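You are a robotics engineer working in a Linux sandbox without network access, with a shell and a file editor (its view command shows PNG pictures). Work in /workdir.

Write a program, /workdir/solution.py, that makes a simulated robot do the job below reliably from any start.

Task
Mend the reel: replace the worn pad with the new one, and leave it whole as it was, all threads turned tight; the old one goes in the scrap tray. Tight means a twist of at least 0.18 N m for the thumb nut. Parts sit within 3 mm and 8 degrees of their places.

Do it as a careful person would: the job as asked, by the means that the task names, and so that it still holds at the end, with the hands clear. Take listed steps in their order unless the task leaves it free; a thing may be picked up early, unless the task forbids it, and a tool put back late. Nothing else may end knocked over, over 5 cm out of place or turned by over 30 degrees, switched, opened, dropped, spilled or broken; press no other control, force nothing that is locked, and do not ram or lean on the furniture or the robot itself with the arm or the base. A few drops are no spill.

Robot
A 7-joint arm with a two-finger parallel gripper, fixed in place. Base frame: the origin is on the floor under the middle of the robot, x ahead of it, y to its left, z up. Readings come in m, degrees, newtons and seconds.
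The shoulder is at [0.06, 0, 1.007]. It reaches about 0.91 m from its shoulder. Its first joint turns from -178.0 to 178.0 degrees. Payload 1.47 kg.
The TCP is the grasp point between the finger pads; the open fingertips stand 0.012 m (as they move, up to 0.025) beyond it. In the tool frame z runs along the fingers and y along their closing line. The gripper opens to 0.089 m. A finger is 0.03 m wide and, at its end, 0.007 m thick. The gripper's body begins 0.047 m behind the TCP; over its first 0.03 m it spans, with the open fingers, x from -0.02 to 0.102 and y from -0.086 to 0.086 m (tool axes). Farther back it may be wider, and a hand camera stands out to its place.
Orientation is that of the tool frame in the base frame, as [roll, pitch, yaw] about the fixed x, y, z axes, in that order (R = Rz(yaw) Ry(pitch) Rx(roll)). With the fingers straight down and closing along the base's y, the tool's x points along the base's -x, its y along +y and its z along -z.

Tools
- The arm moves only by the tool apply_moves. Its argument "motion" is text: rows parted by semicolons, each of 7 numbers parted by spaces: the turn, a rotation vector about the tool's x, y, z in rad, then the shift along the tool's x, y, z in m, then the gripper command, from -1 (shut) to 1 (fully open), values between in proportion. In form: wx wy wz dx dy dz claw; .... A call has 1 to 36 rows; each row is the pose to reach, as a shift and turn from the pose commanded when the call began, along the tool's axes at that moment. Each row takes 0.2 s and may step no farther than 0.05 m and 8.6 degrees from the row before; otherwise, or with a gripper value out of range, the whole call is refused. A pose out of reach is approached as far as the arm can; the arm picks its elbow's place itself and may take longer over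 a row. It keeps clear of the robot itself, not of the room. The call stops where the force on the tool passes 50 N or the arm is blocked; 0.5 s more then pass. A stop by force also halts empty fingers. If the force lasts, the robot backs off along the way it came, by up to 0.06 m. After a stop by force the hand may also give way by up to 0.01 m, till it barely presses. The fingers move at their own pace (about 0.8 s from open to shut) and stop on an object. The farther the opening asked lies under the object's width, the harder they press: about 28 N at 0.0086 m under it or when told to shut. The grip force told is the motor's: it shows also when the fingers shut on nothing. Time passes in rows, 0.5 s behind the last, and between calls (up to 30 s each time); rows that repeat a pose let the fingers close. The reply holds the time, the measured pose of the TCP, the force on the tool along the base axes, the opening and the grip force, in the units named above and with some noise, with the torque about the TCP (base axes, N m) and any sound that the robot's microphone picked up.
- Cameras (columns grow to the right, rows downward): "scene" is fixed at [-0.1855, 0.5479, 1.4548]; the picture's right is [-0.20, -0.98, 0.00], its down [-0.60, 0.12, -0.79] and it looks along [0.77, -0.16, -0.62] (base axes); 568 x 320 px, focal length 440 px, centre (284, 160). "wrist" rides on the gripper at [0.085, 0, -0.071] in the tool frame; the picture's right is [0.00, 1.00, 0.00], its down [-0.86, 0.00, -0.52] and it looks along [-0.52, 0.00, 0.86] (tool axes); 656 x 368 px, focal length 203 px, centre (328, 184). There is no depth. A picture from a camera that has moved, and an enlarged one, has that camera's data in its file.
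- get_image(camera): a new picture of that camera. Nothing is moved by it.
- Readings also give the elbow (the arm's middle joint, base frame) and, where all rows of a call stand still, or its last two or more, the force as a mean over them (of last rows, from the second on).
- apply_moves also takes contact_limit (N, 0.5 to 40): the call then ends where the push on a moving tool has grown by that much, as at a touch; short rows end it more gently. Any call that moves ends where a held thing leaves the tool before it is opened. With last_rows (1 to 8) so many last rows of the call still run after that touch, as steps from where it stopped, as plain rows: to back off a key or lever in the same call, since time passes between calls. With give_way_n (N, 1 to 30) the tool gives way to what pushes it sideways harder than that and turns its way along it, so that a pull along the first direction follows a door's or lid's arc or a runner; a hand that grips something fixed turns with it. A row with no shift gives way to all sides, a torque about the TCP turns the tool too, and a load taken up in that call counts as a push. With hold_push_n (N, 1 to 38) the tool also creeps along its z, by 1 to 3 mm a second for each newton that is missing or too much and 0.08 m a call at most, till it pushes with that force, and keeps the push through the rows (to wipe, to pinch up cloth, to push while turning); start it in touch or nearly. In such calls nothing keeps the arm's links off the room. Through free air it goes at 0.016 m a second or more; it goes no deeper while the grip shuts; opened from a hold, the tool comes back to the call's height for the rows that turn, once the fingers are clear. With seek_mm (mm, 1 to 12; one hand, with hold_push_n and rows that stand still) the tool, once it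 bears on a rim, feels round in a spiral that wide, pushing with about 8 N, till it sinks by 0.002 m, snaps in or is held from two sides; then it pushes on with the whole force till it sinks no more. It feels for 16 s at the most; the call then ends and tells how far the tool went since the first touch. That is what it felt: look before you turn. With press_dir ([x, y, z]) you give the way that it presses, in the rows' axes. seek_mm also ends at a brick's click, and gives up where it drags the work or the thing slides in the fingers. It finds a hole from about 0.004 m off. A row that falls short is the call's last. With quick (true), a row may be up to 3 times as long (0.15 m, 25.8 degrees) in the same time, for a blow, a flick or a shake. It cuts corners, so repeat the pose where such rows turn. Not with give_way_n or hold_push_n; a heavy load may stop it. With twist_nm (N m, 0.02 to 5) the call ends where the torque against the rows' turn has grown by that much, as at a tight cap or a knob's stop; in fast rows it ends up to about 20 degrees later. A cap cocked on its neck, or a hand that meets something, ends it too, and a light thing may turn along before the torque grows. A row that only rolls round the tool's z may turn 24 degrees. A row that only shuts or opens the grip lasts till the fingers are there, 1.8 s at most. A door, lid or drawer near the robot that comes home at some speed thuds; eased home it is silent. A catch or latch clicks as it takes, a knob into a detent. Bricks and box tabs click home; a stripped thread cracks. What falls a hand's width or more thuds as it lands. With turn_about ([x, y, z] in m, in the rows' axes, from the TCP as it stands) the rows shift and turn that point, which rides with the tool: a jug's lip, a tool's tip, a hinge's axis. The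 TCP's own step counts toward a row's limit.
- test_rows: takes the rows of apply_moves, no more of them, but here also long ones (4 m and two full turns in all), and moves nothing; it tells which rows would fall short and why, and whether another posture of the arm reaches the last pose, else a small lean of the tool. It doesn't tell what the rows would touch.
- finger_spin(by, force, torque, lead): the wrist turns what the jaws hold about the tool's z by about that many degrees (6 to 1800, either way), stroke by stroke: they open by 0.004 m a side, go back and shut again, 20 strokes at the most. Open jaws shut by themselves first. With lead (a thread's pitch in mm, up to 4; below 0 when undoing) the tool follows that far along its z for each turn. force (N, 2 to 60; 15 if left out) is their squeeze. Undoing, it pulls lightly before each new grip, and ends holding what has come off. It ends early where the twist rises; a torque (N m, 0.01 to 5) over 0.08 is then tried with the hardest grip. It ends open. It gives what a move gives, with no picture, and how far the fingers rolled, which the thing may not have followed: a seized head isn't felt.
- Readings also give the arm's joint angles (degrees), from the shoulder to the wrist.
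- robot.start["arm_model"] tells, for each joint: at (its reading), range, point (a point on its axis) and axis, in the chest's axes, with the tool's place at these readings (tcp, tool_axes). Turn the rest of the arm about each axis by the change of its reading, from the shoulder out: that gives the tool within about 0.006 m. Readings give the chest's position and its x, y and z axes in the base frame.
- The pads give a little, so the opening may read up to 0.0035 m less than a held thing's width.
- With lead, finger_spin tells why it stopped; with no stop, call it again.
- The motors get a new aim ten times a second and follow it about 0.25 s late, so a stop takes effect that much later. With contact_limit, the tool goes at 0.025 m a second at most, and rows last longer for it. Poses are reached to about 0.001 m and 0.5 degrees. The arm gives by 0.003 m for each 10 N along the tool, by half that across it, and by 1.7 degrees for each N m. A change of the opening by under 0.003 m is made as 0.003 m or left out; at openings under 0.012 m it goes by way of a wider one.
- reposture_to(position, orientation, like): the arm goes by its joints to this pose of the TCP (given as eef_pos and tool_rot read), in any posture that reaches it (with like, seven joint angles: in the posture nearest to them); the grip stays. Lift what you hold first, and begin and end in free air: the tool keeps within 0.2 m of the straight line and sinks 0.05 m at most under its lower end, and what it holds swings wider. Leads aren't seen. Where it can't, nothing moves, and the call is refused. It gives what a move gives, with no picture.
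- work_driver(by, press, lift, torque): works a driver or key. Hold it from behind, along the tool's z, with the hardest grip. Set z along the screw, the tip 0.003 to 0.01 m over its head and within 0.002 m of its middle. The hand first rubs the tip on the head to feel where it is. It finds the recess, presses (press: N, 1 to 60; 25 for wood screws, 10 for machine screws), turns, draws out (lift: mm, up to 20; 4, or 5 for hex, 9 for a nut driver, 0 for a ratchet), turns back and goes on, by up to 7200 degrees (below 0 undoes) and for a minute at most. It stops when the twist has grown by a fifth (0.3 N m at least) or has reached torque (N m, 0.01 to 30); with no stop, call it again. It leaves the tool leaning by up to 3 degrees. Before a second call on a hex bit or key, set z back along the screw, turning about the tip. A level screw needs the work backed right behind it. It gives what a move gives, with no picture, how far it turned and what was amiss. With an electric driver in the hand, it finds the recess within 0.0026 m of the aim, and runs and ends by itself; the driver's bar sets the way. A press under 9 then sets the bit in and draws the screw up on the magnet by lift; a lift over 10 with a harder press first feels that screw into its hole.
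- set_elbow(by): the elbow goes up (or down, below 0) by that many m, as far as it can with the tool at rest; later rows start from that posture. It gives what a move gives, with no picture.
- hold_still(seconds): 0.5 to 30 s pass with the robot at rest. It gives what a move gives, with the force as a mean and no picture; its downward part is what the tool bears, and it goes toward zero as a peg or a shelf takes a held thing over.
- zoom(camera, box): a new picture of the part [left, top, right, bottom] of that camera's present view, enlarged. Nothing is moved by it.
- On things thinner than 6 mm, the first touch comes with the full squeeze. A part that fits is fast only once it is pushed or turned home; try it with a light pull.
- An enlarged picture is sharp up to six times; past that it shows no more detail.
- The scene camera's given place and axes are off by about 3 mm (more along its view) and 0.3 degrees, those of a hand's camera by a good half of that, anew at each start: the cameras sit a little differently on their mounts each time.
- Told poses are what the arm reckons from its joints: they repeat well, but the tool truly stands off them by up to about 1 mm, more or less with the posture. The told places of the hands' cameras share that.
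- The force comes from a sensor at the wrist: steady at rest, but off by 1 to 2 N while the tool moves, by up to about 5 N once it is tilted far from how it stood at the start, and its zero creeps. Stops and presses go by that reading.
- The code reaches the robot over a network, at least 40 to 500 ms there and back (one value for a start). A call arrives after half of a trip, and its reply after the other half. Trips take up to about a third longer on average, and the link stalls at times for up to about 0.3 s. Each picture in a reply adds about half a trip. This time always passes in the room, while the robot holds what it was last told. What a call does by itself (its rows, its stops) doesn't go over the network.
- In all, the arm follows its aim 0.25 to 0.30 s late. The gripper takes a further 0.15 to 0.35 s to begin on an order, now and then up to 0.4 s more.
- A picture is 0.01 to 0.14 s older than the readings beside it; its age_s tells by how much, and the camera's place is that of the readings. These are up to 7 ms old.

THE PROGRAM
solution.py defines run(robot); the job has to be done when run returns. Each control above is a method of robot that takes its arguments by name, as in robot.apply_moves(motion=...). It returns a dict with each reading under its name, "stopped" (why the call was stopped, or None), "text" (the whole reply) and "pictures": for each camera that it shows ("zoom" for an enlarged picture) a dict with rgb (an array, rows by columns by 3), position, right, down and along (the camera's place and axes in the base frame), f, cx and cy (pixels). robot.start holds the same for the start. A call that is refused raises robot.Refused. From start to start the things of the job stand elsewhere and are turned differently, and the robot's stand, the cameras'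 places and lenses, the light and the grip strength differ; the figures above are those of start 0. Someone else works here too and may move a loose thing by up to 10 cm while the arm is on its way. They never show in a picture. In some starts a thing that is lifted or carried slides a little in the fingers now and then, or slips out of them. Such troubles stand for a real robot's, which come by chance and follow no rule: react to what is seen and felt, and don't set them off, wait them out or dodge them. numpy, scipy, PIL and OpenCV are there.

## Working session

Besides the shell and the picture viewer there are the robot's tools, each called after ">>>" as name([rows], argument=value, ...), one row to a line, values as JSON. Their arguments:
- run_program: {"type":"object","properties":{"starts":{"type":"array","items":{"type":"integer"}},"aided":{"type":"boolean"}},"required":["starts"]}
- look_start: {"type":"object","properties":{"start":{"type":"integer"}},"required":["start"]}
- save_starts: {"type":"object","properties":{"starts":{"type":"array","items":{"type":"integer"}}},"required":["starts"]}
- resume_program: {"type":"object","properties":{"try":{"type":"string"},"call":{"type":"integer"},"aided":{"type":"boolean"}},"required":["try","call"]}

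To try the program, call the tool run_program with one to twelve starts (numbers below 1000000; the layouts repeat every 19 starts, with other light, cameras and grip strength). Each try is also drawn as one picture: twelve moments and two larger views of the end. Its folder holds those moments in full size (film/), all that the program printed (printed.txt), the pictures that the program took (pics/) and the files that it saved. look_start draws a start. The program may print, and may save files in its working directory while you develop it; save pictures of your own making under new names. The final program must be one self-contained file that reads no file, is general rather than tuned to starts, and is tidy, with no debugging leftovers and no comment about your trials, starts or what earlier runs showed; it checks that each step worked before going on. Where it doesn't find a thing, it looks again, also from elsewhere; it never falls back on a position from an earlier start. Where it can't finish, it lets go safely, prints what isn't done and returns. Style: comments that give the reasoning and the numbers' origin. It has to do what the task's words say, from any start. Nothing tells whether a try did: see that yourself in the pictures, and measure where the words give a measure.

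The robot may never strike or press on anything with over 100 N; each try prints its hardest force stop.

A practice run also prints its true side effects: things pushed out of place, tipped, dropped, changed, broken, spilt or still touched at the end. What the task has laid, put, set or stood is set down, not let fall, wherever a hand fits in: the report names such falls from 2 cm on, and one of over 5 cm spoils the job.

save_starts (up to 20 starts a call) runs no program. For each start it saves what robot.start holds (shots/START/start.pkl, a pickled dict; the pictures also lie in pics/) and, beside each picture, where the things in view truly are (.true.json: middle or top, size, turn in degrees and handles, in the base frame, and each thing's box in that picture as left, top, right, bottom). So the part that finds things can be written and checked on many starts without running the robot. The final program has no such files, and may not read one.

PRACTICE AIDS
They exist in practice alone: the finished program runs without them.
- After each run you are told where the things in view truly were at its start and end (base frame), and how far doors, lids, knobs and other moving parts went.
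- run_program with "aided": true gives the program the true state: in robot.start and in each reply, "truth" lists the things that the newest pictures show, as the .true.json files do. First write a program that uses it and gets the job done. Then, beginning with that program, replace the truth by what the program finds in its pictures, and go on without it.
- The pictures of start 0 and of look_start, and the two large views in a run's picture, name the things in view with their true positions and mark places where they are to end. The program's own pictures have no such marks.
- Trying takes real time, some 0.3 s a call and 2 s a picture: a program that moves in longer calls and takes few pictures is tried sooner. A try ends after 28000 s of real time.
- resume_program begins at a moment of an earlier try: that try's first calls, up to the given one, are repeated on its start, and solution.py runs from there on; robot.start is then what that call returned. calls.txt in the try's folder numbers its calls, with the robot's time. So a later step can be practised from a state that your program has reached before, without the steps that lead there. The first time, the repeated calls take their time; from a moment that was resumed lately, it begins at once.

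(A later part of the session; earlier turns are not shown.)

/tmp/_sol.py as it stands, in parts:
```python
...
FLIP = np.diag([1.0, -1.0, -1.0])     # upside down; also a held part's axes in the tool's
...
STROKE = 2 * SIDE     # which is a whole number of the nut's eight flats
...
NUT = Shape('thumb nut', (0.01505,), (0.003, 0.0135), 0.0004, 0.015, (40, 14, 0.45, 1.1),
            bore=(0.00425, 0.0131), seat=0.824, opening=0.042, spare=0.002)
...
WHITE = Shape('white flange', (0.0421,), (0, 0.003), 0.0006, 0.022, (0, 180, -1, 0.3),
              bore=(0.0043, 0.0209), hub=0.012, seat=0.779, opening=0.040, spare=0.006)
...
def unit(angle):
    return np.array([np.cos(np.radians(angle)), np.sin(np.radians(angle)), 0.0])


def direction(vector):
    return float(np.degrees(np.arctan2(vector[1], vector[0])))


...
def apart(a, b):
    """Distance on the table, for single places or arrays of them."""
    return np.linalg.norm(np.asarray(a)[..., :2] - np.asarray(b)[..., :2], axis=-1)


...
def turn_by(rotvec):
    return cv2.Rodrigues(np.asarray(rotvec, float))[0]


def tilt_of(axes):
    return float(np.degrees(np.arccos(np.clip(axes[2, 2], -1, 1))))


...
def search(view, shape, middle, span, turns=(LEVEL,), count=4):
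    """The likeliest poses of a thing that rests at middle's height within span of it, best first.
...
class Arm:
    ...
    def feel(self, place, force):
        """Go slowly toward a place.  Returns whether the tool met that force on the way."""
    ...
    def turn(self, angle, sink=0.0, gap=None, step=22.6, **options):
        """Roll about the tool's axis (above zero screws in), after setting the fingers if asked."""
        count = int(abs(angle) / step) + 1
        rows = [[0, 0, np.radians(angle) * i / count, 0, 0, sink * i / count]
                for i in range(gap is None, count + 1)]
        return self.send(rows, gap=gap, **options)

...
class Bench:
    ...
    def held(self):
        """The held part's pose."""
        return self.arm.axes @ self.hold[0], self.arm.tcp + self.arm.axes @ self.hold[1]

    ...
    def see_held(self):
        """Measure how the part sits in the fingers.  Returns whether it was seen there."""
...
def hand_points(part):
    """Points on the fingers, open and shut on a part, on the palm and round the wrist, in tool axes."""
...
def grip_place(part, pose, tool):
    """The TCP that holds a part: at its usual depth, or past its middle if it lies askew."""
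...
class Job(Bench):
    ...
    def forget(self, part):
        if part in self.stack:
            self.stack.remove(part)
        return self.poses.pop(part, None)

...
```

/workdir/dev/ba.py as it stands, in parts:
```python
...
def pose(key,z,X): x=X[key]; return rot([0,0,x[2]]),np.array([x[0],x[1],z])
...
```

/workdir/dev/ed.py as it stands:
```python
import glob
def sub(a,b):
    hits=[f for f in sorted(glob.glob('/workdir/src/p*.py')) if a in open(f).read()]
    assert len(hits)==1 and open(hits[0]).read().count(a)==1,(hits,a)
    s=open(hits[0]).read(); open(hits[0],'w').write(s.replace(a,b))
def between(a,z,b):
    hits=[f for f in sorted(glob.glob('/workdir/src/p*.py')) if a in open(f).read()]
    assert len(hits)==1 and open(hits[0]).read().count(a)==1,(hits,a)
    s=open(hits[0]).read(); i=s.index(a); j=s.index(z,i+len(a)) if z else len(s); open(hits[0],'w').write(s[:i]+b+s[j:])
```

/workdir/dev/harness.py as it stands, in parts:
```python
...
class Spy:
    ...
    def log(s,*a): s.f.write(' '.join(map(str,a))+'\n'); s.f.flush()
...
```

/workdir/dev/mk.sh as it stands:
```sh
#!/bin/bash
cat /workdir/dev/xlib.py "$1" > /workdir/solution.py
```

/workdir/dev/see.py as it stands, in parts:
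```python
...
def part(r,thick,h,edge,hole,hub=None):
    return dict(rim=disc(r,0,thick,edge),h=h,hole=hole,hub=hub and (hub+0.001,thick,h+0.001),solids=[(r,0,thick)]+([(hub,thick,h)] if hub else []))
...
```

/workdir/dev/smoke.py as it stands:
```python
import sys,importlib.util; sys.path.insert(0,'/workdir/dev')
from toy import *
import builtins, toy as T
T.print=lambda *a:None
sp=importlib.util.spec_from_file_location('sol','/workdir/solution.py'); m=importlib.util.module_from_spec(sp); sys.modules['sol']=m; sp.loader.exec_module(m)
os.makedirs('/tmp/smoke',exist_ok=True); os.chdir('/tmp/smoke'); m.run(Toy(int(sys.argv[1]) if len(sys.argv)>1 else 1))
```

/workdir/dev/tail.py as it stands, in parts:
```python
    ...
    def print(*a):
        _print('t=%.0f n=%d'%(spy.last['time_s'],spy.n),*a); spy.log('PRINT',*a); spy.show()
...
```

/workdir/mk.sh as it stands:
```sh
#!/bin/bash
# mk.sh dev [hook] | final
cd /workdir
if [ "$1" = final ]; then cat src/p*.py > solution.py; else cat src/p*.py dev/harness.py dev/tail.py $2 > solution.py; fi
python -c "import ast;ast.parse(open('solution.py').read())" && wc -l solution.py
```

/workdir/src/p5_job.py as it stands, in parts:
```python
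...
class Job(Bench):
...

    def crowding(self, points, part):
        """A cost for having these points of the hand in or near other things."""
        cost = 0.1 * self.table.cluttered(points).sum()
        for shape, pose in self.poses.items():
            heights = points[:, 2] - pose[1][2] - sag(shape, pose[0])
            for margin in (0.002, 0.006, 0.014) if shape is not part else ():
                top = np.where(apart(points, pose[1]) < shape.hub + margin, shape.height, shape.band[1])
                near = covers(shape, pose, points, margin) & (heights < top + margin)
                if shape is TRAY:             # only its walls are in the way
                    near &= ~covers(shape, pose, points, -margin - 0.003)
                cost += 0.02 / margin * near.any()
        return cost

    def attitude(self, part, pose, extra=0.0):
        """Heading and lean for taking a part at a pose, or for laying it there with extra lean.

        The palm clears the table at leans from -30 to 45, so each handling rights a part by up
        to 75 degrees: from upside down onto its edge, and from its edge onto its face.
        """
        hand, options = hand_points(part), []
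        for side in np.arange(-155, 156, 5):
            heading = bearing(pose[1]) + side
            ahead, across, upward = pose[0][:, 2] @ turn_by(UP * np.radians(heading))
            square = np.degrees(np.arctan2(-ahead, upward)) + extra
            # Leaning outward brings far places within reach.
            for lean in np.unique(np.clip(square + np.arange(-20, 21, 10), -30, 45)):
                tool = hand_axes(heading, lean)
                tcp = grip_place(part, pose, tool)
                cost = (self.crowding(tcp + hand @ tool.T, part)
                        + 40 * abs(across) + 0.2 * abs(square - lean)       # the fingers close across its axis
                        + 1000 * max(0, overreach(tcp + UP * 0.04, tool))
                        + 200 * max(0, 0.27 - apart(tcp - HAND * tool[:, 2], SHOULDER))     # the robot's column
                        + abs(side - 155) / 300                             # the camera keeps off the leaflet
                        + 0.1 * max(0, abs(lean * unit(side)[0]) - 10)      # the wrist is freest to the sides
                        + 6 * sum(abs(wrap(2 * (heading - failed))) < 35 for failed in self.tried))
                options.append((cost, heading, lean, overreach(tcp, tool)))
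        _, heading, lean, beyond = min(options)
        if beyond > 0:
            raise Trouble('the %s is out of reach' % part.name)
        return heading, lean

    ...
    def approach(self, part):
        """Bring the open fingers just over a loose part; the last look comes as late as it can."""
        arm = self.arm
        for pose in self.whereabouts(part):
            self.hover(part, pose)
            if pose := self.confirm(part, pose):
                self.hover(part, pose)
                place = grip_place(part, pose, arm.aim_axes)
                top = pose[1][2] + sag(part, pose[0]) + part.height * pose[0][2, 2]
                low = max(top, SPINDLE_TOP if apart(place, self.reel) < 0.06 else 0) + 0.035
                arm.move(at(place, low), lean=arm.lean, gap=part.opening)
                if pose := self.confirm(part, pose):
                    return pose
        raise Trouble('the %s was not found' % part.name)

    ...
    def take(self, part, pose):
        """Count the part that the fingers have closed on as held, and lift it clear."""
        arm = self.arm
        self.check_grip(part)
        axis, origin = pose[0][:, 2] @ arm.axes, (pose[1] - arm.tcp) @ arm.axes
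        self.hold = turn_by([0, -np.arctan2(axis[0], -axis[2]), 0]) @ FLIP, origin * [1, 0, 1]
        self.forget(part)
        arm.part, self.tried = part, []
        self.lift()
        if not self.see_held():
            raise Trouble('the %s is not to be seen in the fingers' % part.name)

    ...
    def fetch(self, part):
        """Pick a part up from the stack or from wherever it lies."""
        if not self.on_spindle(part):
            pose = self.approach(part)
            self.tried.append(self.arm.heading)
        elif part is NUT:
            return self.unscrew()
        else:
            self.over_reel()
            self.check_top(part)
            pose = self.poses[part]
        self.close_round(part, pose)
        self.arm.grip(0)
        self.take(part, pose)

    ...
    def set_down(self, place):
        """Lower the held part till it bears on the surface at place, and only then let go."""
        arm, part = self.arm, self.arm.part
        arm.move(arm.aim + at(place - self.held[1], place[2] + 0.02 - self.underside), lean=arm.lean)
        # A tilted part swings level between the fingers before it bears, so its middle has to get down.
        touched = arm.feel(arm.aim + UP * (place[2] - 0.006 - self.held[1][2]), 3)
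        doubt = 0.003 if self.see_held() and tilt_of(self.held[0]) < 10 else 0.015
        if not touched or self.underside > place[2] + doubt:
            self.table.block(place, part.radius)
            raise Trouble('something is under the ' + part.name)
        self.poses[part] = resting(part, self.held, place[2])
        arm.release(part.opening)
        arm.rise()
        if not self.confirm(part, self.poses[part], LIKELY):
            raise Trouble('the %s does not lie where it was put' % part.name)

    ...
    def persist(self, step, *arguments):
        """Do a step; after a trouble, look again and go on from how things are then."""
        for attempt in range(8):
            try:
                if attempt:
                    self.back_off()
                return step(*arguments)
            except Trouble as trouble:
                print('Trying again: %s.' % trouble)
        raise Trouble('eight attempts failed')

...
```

```bash
cd /workdir && seg(){ awk -v a=$2 -v b=$3 '$1 ~ /^[0-9]+$/ {p=($1>=a && $1<=b)} p' runs/$1/log.txt | grep -v -E '^    (reel base|white|satin|blue|worn|new|scrap|reel_)|zoom|thumb 0\.[0-5]' | sed -E 's/ T \[[^]]*\]//; s/J \[[^]]*\] *//; s/\[[0-9]+s\] //; s/tighten>tighten>//' | cut -c1-${4:-170}; }; seg 022_start63 262 347 | grep -v -E 'mv[0-9]+  t.*gap 0.0[4-9]'; echo ======; seg 022_start94 52 68
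```

```text
      fit tighten>fetch>take>see_held thumb 1.00 | thumb nut [0.3024, 0.2944, 0.7729] tilt 94.4 
263 mv16  t 395.8 [0.3024, 0.5225, 0.8843] [179.8, 30.3, 168.8] F [-0.1, 0.2, -0.8] gap 0.0277 27.8 
      fit tighten>park>carry>see_held thumb 1.00 | thumb nut [0.3117, 0.5207, 0.8606] tilt 20.1 
265 mv3  t 397.2 [0.2999, 0.5223, 0.7883] [179.7, 30.2, 169.0] F [0.1, 0.3, -1.0] gap 0.0277 27.8 
266 mv8 {'contact_limit': 3} t 399.2 [0.3001, 0.5225, 0.7694] [179.8, 30.2, 169.0] F [0.3, 0.2, -0.2] gap 0.0277 27.8 STOP in row 7: the force on the tool changed by as m
      fit tighten>park>set_down>see_held thumb 1.00 | thumb nut [0.3096, 0.5206, 0.746] tilt 20.0 
      fit tighten>park>set_down>confirm>recognise thumb 0.80 | thumb nut [0.3094, 0.517, 0.74] tilt 0.0 
      fit tighten>park>set_down>confirm>recognise thumb 0.79 | thumb nut [0.3095, 0.517, 0.74] tilt 0.0 
      fit tighten>park>set_down>confirm>recognise thumb 0.82 | thumb nut [0.3095, 0.517, 0.74] tilt 0.0 
      fit tighten>park>set_down>confirm>recognise thumb 0.82 | thumb nut [0.3094, 0.517, 0.74] tilt 0.0 
      fit tighten>park>set_down>confirm>recognise thumb 0.82 | thumb nut [0.3095, 0.517, 0.74] tilt 0.0 
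PRINT Trying again: the thumb nut sat badly in the fingers.
    thumb nut [0.312, 0.517, 0.747] -60.0 180 [0.74, 0.755] 270
274 reposture_to {'position': [0.26966137435513926, 0.4539186139645676, 1.06], 'orientation': [180, 0, -174.7918371698833], 'like': [65.2081628301167, 0, 0, 100, 0, 80, -
      fit tighten>fetch>approach>confirm>recognise thumb 0.84 | thumb nut [0.3092, 0.5167, 0.74] tilt 0.0 
      fit tighten>fetch>approach>confirm>recognise thumb 0.82 | thumb nut [0.3093, 0.5167, 0.7399] tilt 0.0 
      fit tighten>fetch>approach>confirm>recognise thumb 0.84 | thumb nut [0.3092, 0.5167, 0.74] tilt 0.0 
      fit tighten>fetch>approach>confirm>recognise thumb 0.83 | thumb nut [0.3092, 0.5167, 0.74] tilt 0.0 
      fit tighten>fetch>approach>confirm>recognise thumb 0.83 | thumb nut [0.3092, 0.5167, 0.7399] tilt 0.0 
      fit tighten>fetch>approach>confirm>recognise thumb 0.70 | thumb nut [0.3075, 0.5168, 0.7399] tilt 0.0 
      fit tighten>fetch>approach>confirm>recognise thumb 0.72 | thumb nut [0.3076, 0.5168, 0.7399] tilt 0.0 
      fit tighten>fetch>approach>confirm>recognise thumb 0.71 | thumb nut [0.3075, 0.5169, 0.7399] tilt 0.0 
      fit tighten>fetch>approach>confirm>recognise thumb 0.71 | thumb nut [0.3075, 0.5168, 0.7399] tilt 0.0 
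      fit tighten>fetch>approach>confirm>recognise thumb 0.70 | thumb nut [0.3076, 0.5168, 0.7399] tilt 0.0 
281 mv5 {'contact_limit': 4} t 415.1 [0.3023, 0.5182, 0.7705] [-180.0, 30.1, 169.4] F [0.1, -0.1, -0.4] gap 0.0421 0.1 
282 mv1  t 416.5 [0.3022, 0.5181, 0.7703] [-180.0, 30.1, 169.4] F [0.3, -0.1, -0.2] gap 0.0299 27.5 
283 mv4 {'contact_limit': 6} t 417.9 [0.3023, 0.5174, 0.785] [-180.0, 30.1, 169.3] F [0.0, 0.2, -1.2] gap 0.0299 27.7 
      fit tighten>fetch>take>see_held thumb 0.74 | thumb nut [0.308, 0.5161, 0.77] tilt 179.6 
      fit tighten>fetch>take>see_held thumb 0.95 | thumb nut [0.3106, 0.5155, 0.7686] tilt 179.8 
285 mv11  t 420.9 [0.3097, 0.5179, 0.8839] [179.9, -35.3, 175.0] F [0.3, 0.5, -0.6] gap 0.0 22.4 STOP in row 10: the held thing left the tool; the commanded pose is ['hea
PRINT Trying again: the thumb nut slipped out of the fingers.
    thumb nut [0.217, 0.615, 0.754] -51.0 90 [0.735, 0.773] 285
288 get_image 
      fit tighten>fetch>approach>whereabouts>candidates>recognise thumb 0.93 | thumb nut [0.2106, 0.6053, 0.7562] tilt 89.1 
PRINT Trying again: the thumb nut is out of reach.
    thumb nut [0.218, 0.614, 0.754] -51.0 90 [0.734, 0.773] 288
290 get_image 
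      fit tighten>fetch>approach>whereabouts>candidates>recognise thumb 0.74 | thumb nut [0.2114, 0.6061, 0.755] tilt 94.8 
      fit tighten>fetch>approach>confirm>recognise thumb 0.72 | thumb nut [0.2138, 0.6117, 0.74] tilt 0.0 
      fit tighten>fetch>approach>confirm>recognise thumb 0.76 | thumb nut [0.2147, 0.6119, 0.74] tilt 0.0 
      fit tighten>fetch>approach>confirm>recognise thumb 0.74 | thumb nut [0.2142, 0.6119, 0.74] tilt 0.0 
      fit tighten>fetch>approach>confirm>recognise thumb 0.68 | thumb nut [0.2135, 0.6115, 0.74] tilt 0.0 
      fit tighten>fetch>approach>confirm>recognise thumb 0.78 | thumb nut [0.2138, 0.6116, 0.74] tilt 0.0 
      fit tighten>fetch>approach>confirm>recognise thumb 0.89 | thumb nut [0.2122, 0.6068, 0.7557] tilt 92.7 
      fit tighten>fetch>approach>confirm>recognise thumb 0.89 | thumb nut [0.2118, 0.6069, 0.755] tilt 93.4 
300 mv9 {'contact_limit': 4} t 442.2 [0.2256, 0.6129, 0.7725] [-180.0, 30.0, 16.0] F [0.0, 0.4, -0.1] gap 0.0425 0.2 
301 mv1  t 444.0 [0.2257, 0.613, 0.7727] [-180.0, 30.0, 16.0] F [-0.1, 0.4, 0.0] gap 0.0295 27.7 
302 mv4 {'contact_limit': 6} t 445.4 [0.2256, 0.6129, 0.7878] [-180.0, 30.0, 16.0] F [0.2, -0.2, -1.0] gap 0.0295 27.7 
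      fit tighten>fetch>take>see_held thumb 0.68 | thumb nut [0.2106, 0.6084, 0.7697] tilt 93.8 
      fit tighten>fetch>take>see_held thumb 0.72 | thumb nut [0.209, 0.608, 0.7689] tilt 93.6 
      fit tighten>fetch>take>see_held thumb 0.67 | thumb nut [0.2115, 0.6087, 0.7699] tilt 93.6 
      fit tighten>fetch>take>see_held thumb 0.72 | thumb nut [0.2099, 0.6081, 0.7695] tilt 93.8 
      fit tighten>fetch>take>see_held thumb 0.82 | thumb nut [0.2109, 0.6087, 0.7691] tilt 86.8 
      fit tighten>fetch>take>see_held thumb 0.78 | thumb nut [0.2098, 0.6083, 0.7686] tilt 86.6 
      fit tighten>fetch>take>see_held thumb 0.77 | thumb nut [0.2117, 0.6089, 0.7693] tilt 86.7 
      fit tighten>fetch>take>see_held thumb 0.79 | thumb nut [0.2102, 0.6084, 0.7689] tilt 87.0 
      fit tighten>fetch>take>see_held thumb 0.75 | thumb nut [0.208, 0.6075, 0.7678] tilt 86.5 
      fit tighten>fetch>take>see_held thumb 0.60 | thumb nut [0.213, 0.609, 0.7709] tilt 87.0 
      fit tighten>fetch>take>see_held thumb 0.68 | thumb nut [0.2105, 0.6085, 0.7701] tilt 100.9 
      fit tighten>fetch>take>see_held thumb 0.72 | thumb nut [0.2094, 0.6081, 0.7698] tilt 100.4 
      fit tighten>fetch>take>see_held thumb 0.67 | thumb nut [0.2111, 0.6086, 0.7703] tilt 100.9 
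      fit tighten>fetch>take>see_held thumb 0.70 | thumb nut [0.2098, 0.6083, 0.7699] tilt 100.9 
      fit tighten>fetch>take>see_held thumb 0.65 | thumb nut [0.2124, 0.6087, 0.771] tilt 101.0 
      fit tighten>fetch>take>see_held thumb 0.76 | thumb nut [0.2109, 0.6087, 0.768] tilt 79.6 
      fit tighten>fetch>take>see_held thumb 0.82 | thumb nut [0.21, 0.6083, 0.7676] tilt 79.3 
      fit tighten>fetch>take>see_held thumb 0.72 | thumb nut [0.2118, 0.6089, 0.7682] tilt 79.7 
      fit tighten>fetch>take>see_held thumb 0.75 | thumb nut [0.2088, 0.6079, 0.7671] tilt 79.1 
      fit tighten>fetch>take>see_held thumb 0.63 | thumb nut [0.211, 0.6085, 0.7711] tilt 107.6 
      fit tighten>fetch>take>see_held thumb 0.62 | thumb nut [0.2095, 0.6076, 0.7699] tilt 107.7 
      fit tighten>fetch>take>see_held thumb 0.70 | thumb nut [0.2128, 0.6089, 0.7714] tilt 107.7 
      fit tighten>fetch>take>see_held thumb 0.66 | thumb nut [0.2095, 0.6081, 0.7709] tilt 108.0 
      fit tighten>fetch>take>see_held thumb 0.72 | thumb nut [0.2132, 0.6089, 0.7717] tilt 108.1 
304 mv5  t 448.5 [0.2262, 0.6132, 0.9159] [179.8, 0.1, 15.9] F [0.0, 0.3, -1.1] gap 0.0295 28.0 
305 mv14  t 451.9 [0.276, 0.5663, 0.9158] [-179.7, -0.1, 95.3] F [-0.3, 0.1, -1.3] gap 0.0295 28.3 
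306 mv14  t 455.4 [0.3249, 0.519, 0.9157] [-179.8, 0.2, 174.0] F [-0.1, 0.0, -1.1] gap 0.0295 27.7 
307 mv7  t 457.4 [0.3249, 0.5193, 0.8858] [179.7, -45.2, 174.5] F [0.4, 0.4, -0.9] gap 0.0295 28.0 
      fit tighten>park>carry>see_held thumb 0.79 | thumb nut [0.3106, 0.5207, 0.8653] tilt 11.5 
      fit tighten>park>carry>see_held thumb 0.78 | thumb nut [0.3105, 0.5207, 0.8644] tilt 11.3 
      fit tighten>park>carry>see_held thumb 0.74 | thumb nut [0.3107, 0.5205, 0.8665] tilt 11.3 
      fit tighten>park>carry>see_held thumb 0.74 | thumb nut [0.3107, 0.5207, 0.8647] tilt 11.6 
      fit tighten>park>carry>see_held thumb 0.67 | thumb nut [0.3108, 0.5205, 0.867] tilt 11.7 
      fit tighten>park>carry>see_held thumb 0.78 | thumb nut [0.3098, 0.5205, 0.8657] tilt 4.6 
      fit tighten>park>carry>see_held thumb 0.72 | thumb nut [0.3098, 0.5207, 0.8646] tilt 4.5 
      fit tighten>park>carry>see_held thumb 0.75 | thumb nut [0.3098, 0.5206, 0.8667] tilt 4.5 
      fit tighten>park>carry>see_held thumb 0.73 | thumb nut [0.3099, 0.5206, 0.865] tilt 4.6 
      fit tighten>park>carry>see_held thumb 0.75 | thumb nut [0.3098, 0.5209, 0.8629] tilt 4.6 
      fit tighten>park>carry>see_held thumb 0.67 | thumb nut [0.31, 0.5206, 0.8671] tilt 5.0 
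      fit tighten>park>carry>see_held thumb 0.69 | thumb nut [0.3113, 0.5208, 0.8652] tilt 18.5 
      fit tighten>park>carry>see_held thumb 0.71 | thumb nut [0.3111, 0.5209, 0.8638] tilt 18.2 
      fit tighten>park>carry>see_held thumb 0.65 | thumb nut [0.3112, 0.5207, 0.8663] tilt 18.3 
      fit tighten>park>carry>see_held thumb 0.69 | thumb nut [0.3113, 0.5208, 0.8644] tilt 18.5 
      fit tighten>park>carry>see_held thumb 0.62 | thumb nut [0.3114, 0.5206, 0.8667] tilt 18.6 
      fit tighten>park>carry>see_held thumb 0.75 | thumb nut [0.3086, 0.5208, 0.8652] tilt 2.4 
      fit tighten>park>carry>see_held thumb 0.73 | thumb nut [0.3084, 0.5208, 0.8643] tilt 2.7 
      fit tighten>park>carry>see_held thumb 0.70 | thumb nut [0.3085, 0.5206, 0.8661] tilt 2.6 
      fit tighten>park>carry>see_held thumb 0.78 | thumb nut [0.3083, 0.5211, 0.8626] tilt 2.9 
      fit tighten>park>carry>see_held thumb 0.63 | thumb nut [0.3072, 0.521, 0.8591] tilt 3.1 
      fit tighten>park>carry>see_held thumb 0.71 | thumb nut [0.312, 0.5206, 0.866] tilt 25.6 
      fit tighten>park>carry>see_held thumb 0.62 | thumb nut [0.3116, 0.5211, 0.8642] tilt 25.7 
      fit tighten>park>carry>see_held thumb 0.69 | thumb nut [0.312, 0.5207, 0.8667] tilt 25.8 
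      fit tighten>park>carry>see_held thumb 0.72 | thumb nut [0.3121, 0.5206, 0.8647] tilt 25.7 
      fit tighten>park>carry>see_held thumb 0.65 | thumb nut [0.3122, 0.5208, 0.8671] tilt 26.1 
309 mv3  t 459.2 [0.3255, 0.5186, 0.7841] [179.8, -44.8, 174.3] F [0.0, 0.5, -0.4] gap 0.0295 28.1 
310 mv8 {'contact_limit': 3} t 461.0 [0.3254, 0.5185, 0.768] [-179.9, -44.9, 174.2] F [0.3, -0.3, 0.2] gap 0.0295 28.2 STOP in row 6: the force on the tool changed by as 
      fit tighten>park>set_down>see_held thumb 0.79 | thumb nut [0.3109, 0.5199, 0.7475] tilt 11.7 
      fit tighten>park>set_down>see_held thumb 0.83 | thumb nut [0.3109, 0.5199, 0.746] tilt 11.6 
      fit tighten>park>set_down>see_held thumb 0.77 | thumb nut [0.3109, 0.5199, 0.748] tilt 11.5 
      fit tighten>park>set_down>see_held thumb 0.82 | thumb nut [0.311, 0.5199, 0.7465] tilt 11.8 
      fit tighten>park>set_down>see_held thumb 0.77 | thumb nut [0.311, 0.5199, 0.7484] tilt 11.9 
      fit tighten>park>set_down>see_held thumb 0.73 | thumb nut [0.3102, 0.5199, 0.7475] tilt 5.0 
      fit tighten>park>set_down>see_held thumb 0.86 | thumb nut [0.31, 0.52, 0.746] tilt 4.8 
PRINT Trying again: something is under the thumb nut.
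    thumb nut [0.309, 0.52, 0.756] 16.0 152 [0.74, 0.773] 311
312 mv4 {'contact_limit': 6} t 463.5 [0.3242, 0.5188, 0.7829] [-179.9, -44.9, 174.2] F [0.0, 0.3, -1.0] gap 0.0295 28.1 
313 mv4  t 465.1 [0.3245, 0.5187, 0.9312] [-180.0, -44.9, 174.1] F [0.1, 0.0, -0.8] gap 0.0295 28.0 
314 mv4  t 466.6 [0.2871, 0.4457, 1.0602] [-179.9, -45.0, 174.1] F [0.1, 0.2, -1.1] gap 0.0295 28.1 
315 reposture_to {'position': [0.28689856228006494, 0.4455525136672887, 1.06], 'orientation': [180, 0, -176.9875657821866], 'like': [63.012434217813386, 0, 0, 100, 0, 80,
316 mv4  t 469.8 [0.2866, 0.446, 0.9202] [179.9, 0.1, -177.0] F [0.5, 0.1, -0.9] gap 0.0295 27.5 
317 mv11  t 472.6 [0.3942, 0.2669, 0.9202] [179.9, -0.1, 140.9] F [0.0, 0.2, -1.2] gap 0.0295 28.1 
318 mv6  t 474.4 [0.3948, 0.2682, 0.89] [-179.7, -45.0, 140.5] F [0.0, 0.4, -0.5] gap 0.0295 28.0 
      fit tighten>park>carry>see_held thumb 0.75 | thumb nut [0.3827, 0.2771, 0.8687] tilt 4.5 
      fit tighten>park>carry>see_held thumb 0.73 | thumb nut [0.3827, 0.2773, 0.867] tilt 4.7 
      fit tighten>park>carry>see_held thumb 0.77 | thumb nut [0.3826, 0.277, 0.8694] tilt 4.5 
      fit tighten>park>carry>see_held thumb 0.82 | thumb nut [0.3829, 0.2772, 0.8674] tilt 4.7 
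      fit tighten>park>carry>see_held thumb 0.77 | thumb nut [0.3827, 0.277, 0.8697] tilt 4.7 
      fit tighten>park>carry>see_held thumb 0.75 | thumb nut [0.3818, 0.278, 0.8682] tilt 2.0 
      fit tighten>park>carry>see_held thumb 0.80 | thumb nut [0.3818, 0.2782, 0.8665] tilt 2.3 
      fit tighten>park>carry>see_held thumb 0.78 | thumb nut [0.3816, 0.2779, 0.8689] tilt 2.2 
      fit tighten>park>carry>see_held thumb 0.80 | thumb nut [0.382, 0.278, 0.8669] tilt 1.8 
      fit tighten>park>carry>see_held thumb 0.83 | thumb nut [0.3834, 0.2769, 0.8679] tilt 11.4 
      fit tighten>park>carry>see_held thumb 0.80 | thumb nut [0.3834, 0.2769, 0.8685] tilt 11.3 
      fit tighten>park>carry>see_held thumb 0.81 | thumb nut [0.3835, 0.2768, 0.8667] tilt 11.6 
      fit tighten>park>carry>see_held thumb 0.77 | thumb nut [0.3835, 0.2767, 0.8692] tilt 11.6 
      fit tighten>park>carry>see_held thumb 0.78 | thumb nut [0.3808, 0.2788, 0.868] tilt 9.3 
      fit tighten>park>carry>see_held thumb 0.75 | thumb nut [0.3807, 0.2789, 0.8668] tilt 9.5 
      fit tighten>park>carry>see_held thumb 0.73 | thumb nut [0.3806, 0.2788, 0.8691] tilt 9.5 
      fit tighten>park>carry>see_held thumb 0.70 | thumb nut [0.3803, 0.2795, 0.8645] tilt 9.7 
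      fit tighten>park>carry>see_held thumb 0.75 | thumb nut [0.384, 0.2765, 0.8678] tilt 18.9 
      fit tighten>park>carry>see_held thumb 0.80 | thumb nut [0.384, 0.2765, 0.8668] tilt 19.0 
      fit tighten>park>carry>see_held thumb 0.75 | thumb nut [0.384, 0.2763, 0.8692] tilt 19.1 
320 mv3  t 476.2 [0.3942, 0.2679, 0.7845] [-179.8, -45.0, 140.5] F [0.3, 0.3, -1.1] gap 0.0295 27.6 
321 mv8 {'contact_limit': 3} t 478.1 [0.3944, 0.2684, 0.7685] [-179.8, -45.0, 140.6] F [0.6, 0.7, -0.4] gap 0.0295 28.0 STOP in row 7: the force on the tool changed by as
      fit tighten>park>set_down>see_held thumb 0.78 | thumb nut [0.3829, 0.2774, 0.7466] tilt 11.3 
      fit tighten>park>set_down>see_held thumb 0.74 | thumb nut [0.3817, 0.2771, 0.7449] tilt 11.6 
      fit tighten>park>set_down>see_held thumb 0.80 | thumb nut [0.3829, 0.2773, 0.7474] tilt 11.1 
      fit tighten>park>set_down>see_held thumb 0.81 | thumb nut [0.3831, 0.2774, 0.7454] tilt 11.5 
      fit tighten>park>set_down>see_held thumb 0.77 | thumb nut [0.383, 0.2771, 0.7483] tilt 11.5 
      fit tighten>park>set_down>see_held thumb 0.82 | thumb nut [0.3824, 0.2776, 0.7463] tilt 4.6 
      fit tighten>park>set_down>see_held thumb 0.82 | thumb nut [0.3822, 0.2777, 0.7478] tilt 4.7 
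      fit tighten>park>set_down>see_held thumb 0.78 | thumb nut [0.3824, 0.2776, 0.7457] tilt 4.6 
      fit tighten>park>set_down>see_held thumb 0.65 | thumb nut [0.38, 0.2784, 0.741] tilt 4.2 
      fit tighten>park>set_down>see_held thumb 0.75 | thumb nut [0.3833, 0.2768, 0.7466] tilt 18.2 
      fit tighten>park>set_down>see_held thumb 0.65 | thumb nut [0.3821, 0.2773, 0.7435] tilt 18.2 
      fit tighten>park>set_down>see_held thumb 0.70 | thumb nut [0.3831, 0.2766, 0.7474] tilt 18.0 
      fit tighten>park>set_down>see_held thumb 0.73 | thumb nut [0.3836, 0.2769, 0.7451] tilt 18.3 
      fit tighten>park>set_down>see_held thumb 0.72 | thumb nut [0.3833, 0.2766, 0.7479] tilt 18.4 
      fit tighten>park>set_down>see_held thumb 0.78 | thumb nut [0.3813, 0.2786, 0.746] tilt 2.6 
      fit tighten>park>set_down>see_held thumb 0.82 | thumb nut [0.3812, 0.2787, 0.7448] tilt 2.9 
      fit tighten>park>set_down>see_held thumb 0.78 | thumb nut [0.3811, 0.2786, 0.7474] tilt 2.8 
      fit tighten>park>set_down>see_held thumb 0.70 | thumb nut [0.3792, 0.279, 0.7418] tilt 2.9 
      fit tighten>park>set_down>see_held thumb 0.77 | thumb nut [0.384, 0.2764, 0.7465] tilt 26.0 
      fit tighten>park>set_down>see_held thumb 0.64 | thumb nut [0.3819, 0.2766, 0.7433] tilt 26.0 
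      fit tighten>park>set_down>see_held thumb 0.69 | thumb nut [0.383, 0.2763, 0.747] tilt 26.1 
      fit tighten>park>set_down>see_held thumb 0.72 | thumb nut [0.384, 0.2764, 0.7458] tilt 25.7 
      fit tighten>park>set_down>see_held thumb 0.80 | thumb nut [0.384, 0.2763, 0.7484] tilt 25.9 
PRINT Trying again: something is under the thumb nut.
    thumb nut [0.382, 0.278, 0.757] -17.0 152 [0.74, 0.773] 322
323 mv4 {'contact_limit': 6} t 480.2 [0.3941, 0.2682, 0.7835] [-179.7, -45.0, 140.5] F [-0.1, 0.1, -1.1] gap 0.0295 28.3 
324 mv4  t 481.5 [0.3936, 0.2681, 0.9169] [-179.8, -44.9, 140.5] F [-0.4, 0.0, -0.2] gap 0.0 22.8 STOP in row 4: the held thing left the tool; the commanded pose is  
325 reposture_to {'position': [0.3941, 0.2682, 1.06], 'orientation': [180, 0, 158.75588244894402], 'like': [38.75588244894402, 0, 0, 100, 0, 80, -120]} t 483.1 [0.3937, 0
326 get_image 
      fit tighten>fetch>approach>whereabouts>candidates>recognise thumb 0.79 | thumb nut [0.3408, 0.2346, 0.7544] tilt 88.3 
327 mv4  t 485.1 [0.394, 0.2676, 0.9142] [-180.0, 0.1, 158.9] F [0.2, 0.3, -0.7] gap 0.0 22.6 
328 mv18  t 489.3 [0.3518, 0.2453, 0.914] [179.8, 0.0, 44.8] F [0.2, 0.2, -0.4] gap 0.0 22.3 
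329 mv4  t 490.7 [0.3519, 0.2458, 0.8853] [180.0, 30.0, 44.8] F [-0.1, 0.2, -0.6] gap 0.0 22.8 
      fit tighten>fetch>approach>confirm>recognise thumb 0.61 | thumb nut [0.3434, 0.2381, 0.74] tilt 0.0 
      fit tighten>fetch>approach>confirm>recognise thumb 0.72 | thumb nut [0.3438, 0.2378, 0.74] tilt 0.0 
      fit tighten>fetch>approach>confirm>recognise thumb 0.71 | thumb nut [0.3431, 0.2384, 0.74] tilt 0.0 
      fit tighten>fetch>approach>confirm>recognise thumb 0.62 | thumb nut [0.3407, 0.2373, 0.74] tilt 0.0 
      fit tighten>fetch>approach>confirm>recognise thumb 0.63 | thumb nut [0.342, 0.2374, 0.74] tilt 0.0 
      fit tighten>fetch>approach>confirm>recognise thumb 0.89 | thumb nut [0.3407, 0.236, 0.7547] tilt 91.6 
331 mv1  t 492.0 [0.3519, 0.2466, 0.8851] [-179.9, 30.0, 44.7] F [-0.1, 0.4, -0.5] gap 0.0 22.8 
      fit tighten>fetch>approach>confirm>recognise thumb 0.70 | thumb nut [0.3424, 0.2367, 0.7401] tilt 0.0 
      fit tighten>fetch>approach>confirm>recognise thumb 0.76 | thumb nut [0.3425, 0.237, 0.7401] tilt 0.0 
      fit tighten>fetch>approach>confirm>recognise thumb 0.74 | thumb nut [0.3425, 0.2372, 0.7401] tilt 0.0 
      fit tighten>fetch>approach>confirm>recognise thumb 0.77 | thumb nut [0.3424, 0.2369, 0.7401] tilt 0.0 
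      fit tighten>fetch>approach>confirm>recognise thumb 0.70 | thumb nut [0.3418, 0.2349, 0.74] tilt 0.0 
      fit tighten>fetch>approach>confirm>recognise thumb 0.87 | thumb nut [0.3407, 0.2361, 0.7548] tilt 95.4 
334 mv8 {'contact_limit': 4} t 495.7 [0.3523, 0.2469, 0.7726] [179.9, 30.0, 44.7] F [0.1, 0.4, 0.0] gap 0.0425 0.1 
335 mv1  t 497.1 [0.3522, 0.2469, 0.7725] [179.9, 30.0, 44.7] F [0.1, 0.5, 0.2] gap 0.0281 28.1 
336 mv4 {'contact_limit': 6} t 498.5 [0.3532, 0.2472, 0.7878] [179.9, 30.0, 44.7] F [0.1, -0.2, -1.2] gap 0.0281 27.9 
      fit tighten>fetch>take>see_held thumb 0.98 | thumb nut [0.3416, 0.2361, 0.77] tilt 95.0 
338 mv5  t 500.4 [0.3516, 0.2463, 0.9162] [-179.7, 0.0, 44.9] F [-0.2, -0.1, -1.2] gap 0.0281 27.6 
339 mv16  t 504.2 [0.4993, 0.2227, 0.9164] [-180.0, 0.1, 128.5] F [-0.2, 0.2, -1.0] gap 0.0281 27.9 
340 mv7  t 506.3 [0.4996, 0.2227, 0.8869] [179.7, -45.1, 128.7] F [0.3, 0.5, -1.1] gap 0.0281 27.7 
      fit tighten>park>carry>see_held thumb 1.00 | thumb nut [0.4907, 0.233, 0.8665] tilt 20.6 
342 mv3  t 507.6 [0.4995, 0.2215, 0.7844] [179.8, -45.1, 128.7] F [-0.4, 0.3, -0.6] gap 0.0281 27.9 
343 mv8 {'contact_limit': 3} t 509.5 [0.4993, 0.2219, 0.7684] [179.9, -45.0, 128.6] F [-0.1, 0.1, 0.5] gap 0.0281 28.3 STOP in row 7: the force on the tool changed by as 
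      fit tighten>park>set_down>see_held thumb 0.95 | thumb nut [0.4905, 0.2316, 0.7478] tilt 20.2 
      fit tighten>park>set_down>confirm>recognise thumb 1.00 | thumb nut [0.4889, 0.2331, 0.74] tilt 0.0 
PRINT Trying again: the thumb nut sat badly in the fingers.
    thumb nut [0.49, 0.233, 0.747] 106.0 180 [0.74, 0.755] 347
======
52 mv1  t 122.1 [0.4239, 0.418, 0.9147] [-180.0, -0.1, -153.5] F [0.0, -0.1, -0.2] gap 0.0415 0.0 
53 get_image 
      fit fetch>approach>whereabouts>candidates>recognise thumb 0.92 reel 0.98 spindle 0.37 white 0.80 blue 0.94 | blue flange [0.4239, 0.4174, 0.808] tilt 0.0 reel [0.42
54 mv8  t 126.2 [0.3769, 0.4321, 0.8854] [-180.0, 0.0, 163.7] F [0.0, 0.0, -0.3] gap 0.0415 0.0 
      fit fetch>approach>confirm>recognise thumb 0.93 reel 0.60 white 0.97 blue 0.60 | blue flange [0.4239, 0.4174, 0.808] tilt 0.0 reel [0.4241, 0.4174] yaw 0.5
56 mv2  t 128.8 [0.3762, 0.4281, 0.8855] [179.9, 0.0, 178.5] F [0.1, -0.1, -0.1] gap 0.0415 0.1 
57 mv1  t 130.1 [0.3765, 0.4279, 0.8731] [-180.0, 0.0, 178.4] F [-0.1, -0.1, -0.4] gap 0.0415 0.0 
      fit fetch>approach>confirm>recognise thumb 0.78 reel 0.83 white 0.97 ribbon 0.13 blue 0.70 | blue flange [0.4239, 0.4174, 0.808] tilt 0.0 reel [0.4241, 0.4174] yaw 
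      fit fetch>approach>confirm>recognise thumb 0.86 reel 0.83 white 0.97 ribbon 0.13 blue 0.70 | blue flange [0.4239, 0.4174, 0.808] tilt 0.0 reel [0.4241, 0.4174] yaw 
59 mv1  t 132.5 [0.3798, 0.4277, 0.8732] [-180.0, 0.0, 178.4] F [0.2, 0.0, -0.2] gap 0.0415 0.1 
60 mv23 {'contact_limit': 4} t 135.8 [0.3797, 0.4286, 0.8356] [-179.9, 0.0, 178.4] F [-0.2, -0.4, 0.7] gap 0.042 0.0 STOP in row 11: the force on the tool changed by as m
PRINT Trying again: the fingers landed on something at the thumb nut.
    thumb nut [0.376, 0.429, 0.762] 72.0 0 [0.755, 0.77] 60
61 mv1  t 137.6 [0.3797, 0.4286, 0.8356] [-180.0, 0.0, 178.4] F [0.0, -0.1, -0.1] gap 0.0535 0.0 
62 mv2  t 139.1 [0.3797, 0.4276, 0.8846] [-180.0, 0.0, 178.4] F [-0.1, -0.1, -0.2] gap 0.0535 0.2 
63 mv4  t 141.4 [0.3798, 0.4278, 0.8843] [180.0, -0.1, 158.1] F [0.0, 0.2, -0.3] gap 0.0535 0.1 
      fit fetch>approach>confirm>recognise thumb 0.93 reel 0.98 white 1.00 blue 0.50 | blue flange [0.4239, 0.4174, 0.808] tilt 0.0 reel [0.4241, 0.4174] yaw 0.5
65 mv2  t 144.2 [0.3764, 0.4277, 0.8853] [-180.0, 0.0, 158.7] F [-0.1, -0.1, -0.1] gap 0.0535 0.0 
66 mv1  t 146.1 [0.3757, 0.4276, 0.8727] [-180.0, -0.1, 158.7] F [0.3, 0.0, -0.3] gap 0.0415 0.1 
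      fit fetch>approach>confirm>recognise thumb 0.77 reel 0.63 white 0.97 ribbon 0.30 blue 0.43 | blue flange [0.4239, 0.4174, 0.808] tilt 0.0 reel [0.4241, 0.4174] yaw 
      fit fetch>approach>confirm>recognise thumb 0.81 reel 0.63 white 0.97 ribbon 0.30 blue 0.43 | blue flange [0.4239, 0.4174, 0.808] tilt 0.0 reel [0.4241, 0.4174] yaw 
      fit fetch>approach>confirm>recognise thumb 0.96 reel 0.63 white 0.97 ribbon 0.30 blue 0.43 | blue flange [0.4239, 0.4174, 0.808] tilt 0.0 reel [0.4241, 0.4174] yaw 
68 mv23 {'contact_limit': 4} t 150.6 [0.3763, 0.4281, 0.8355] [-180.0, 0.0, 158.6] F [0.3, -0.2, 0.5] gap 0.042 0.4 STOP in row 12: the force on the tool changed by as mu
PRINT Trying again: the fingers landed on something at the thumb nut.
    thumb nut [0.376, 0.429, 0.762] 72.0 0 [0.755, 0.77] 68
```

```bash
cd /workdir && cat > /tmp/e.py <<'EOF'
import sys; sys.path.insert(0,'/workdir/dev')
from ed import *
sub('''    def crowding(self, points, part):
''','''    def way_out(self, part, pose):
        """The shift that frees a part which has fallen onto the plate, partly under the flanges."""
        overhang = WHITE.radius + part.radius + 0.002 - apart(pose[1], self.reel)
        under = part is NUT and WHITE in self.stack and pose[1][2] < WHITE.seat and overhang > 0
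        return unit(direction(pose[1] - self.reel)) * overhang * under

    def crowding(self, points, part):
''')
sub('''        hand, options = hand_points(part), []
''','''        hand, way_out, options = hand_points(part), self.way_out(part, pose), []
''')
sub('''                tcp = grip_place(part, pose, tool)
''','''                tcp = grip_place(part, pose, tool) + way_out
''')
sub('''        place = grip_place(part, pose, arm.aim_axes)
        if apart(place, arm.aim) > 0.0005''','''        place = grip_place(part, pose, arm.aim_axes) + self.way_out(part, pose)
        if apart(place, arm.aim) > 0.0005''')
sub('''        self.hold = turn_by([0, -np.arctan2(axis[0], -axis[2]), 0]) @ FLIP, origin * [1, 0, 1]
        self.forget(part)
        arm.part, self.tried = part, []
''','''        self.hold = turn_by([0, -np.arctan2(axis[0], -axis[2]), 0]) @ FLIP, origin * [1, 0, 1]
        self.forget(part)
        arm.part, self.tried = part, []
        if self.way_out(part, pose).any():
            arm.feel(arm.aim + self.way_out(part, pose), 6)
''')
sub('''        doubt = 0.003 if self.see_held() and tilt_of(self.held[0]) < 10 else 0.015
''','''        doubt = 0.003 if self.see_held() and max(tilt_of(self.held[0]), abs(arm.lean)) < 10 else 0.015
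''')
sub('''        if part is NUT:
            arm.turn(STROKE, hold_push_n=4)             # a light push lets the thread take it
            self.nut_level = self.underside
''','''        if part is NUT:
            if apart(arm.tcp, self.held[1]) < 0.002:    # off the tool's axis it would drag the reel round
                arm.turn(STROKE, hold_push_n=4)         # a light push lets the thread take it
            self.nut_level = self.underside
''')
sub("for attempt in range(8):","for attempt in range(12):")
sub("'eight attempts failed'","'twelve attempts failed'")
EOF
python /tmp/e.py && grep -h -A1 -E 'put_on>centre>see_held thumb' runs/016_*/log.txt runs/02[12]_*/log.txt | head -0; python - <<'EOF'
import re,glob,numpy as np
# offset of the held nut from the tool axis at the last look before it goes on
for f in sorted(glob.glob('/workdir/runs/016_*/log.txt')+glob.glob('/workdir/runs/02[12]_*/log.txt')):
    tcp=None; last=None
    for l in open(f):
        m=re.match(r'\d+ \[\d+s\] mv.*? t [\d.]+ \[([-\d.]+), ([-\d.]+), ',l)
        if m: tcp=np.array(m.groups(),float)
        m=re.search(r'centre>see_held thumb [\d.]+ \| thumb nut \[([-\d.]+), ([-\d.]+)',l)
        if m: last=np.linalg.norm(np.array(m.groups(),float)-tcp)
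    if last is not None: print('%.1f'%(1000*last),end=' ')
EOF
./mk.sh dev dev/hook_drop.py && timeout 500 python dev/smoke.py 2>&1 | tail -3
```

```text
0.2 0.9 1.7 0.9 0.9 0.5 0.9 0.4 0.3 1.3 0.2 0.7 0.2 0.7 0.5 0.8 0.2 0.6 0.3 0.4 1.1 0.5 0.2 0.4 0.8 1507 solution.py
t=283 n=207 Trying again: the ribbon roll slipped out of the fingers.
t=436 n=305 Done: the reel is whole with the new pad, the nut is tight and the worn pad is in the tray.
real min 1
```

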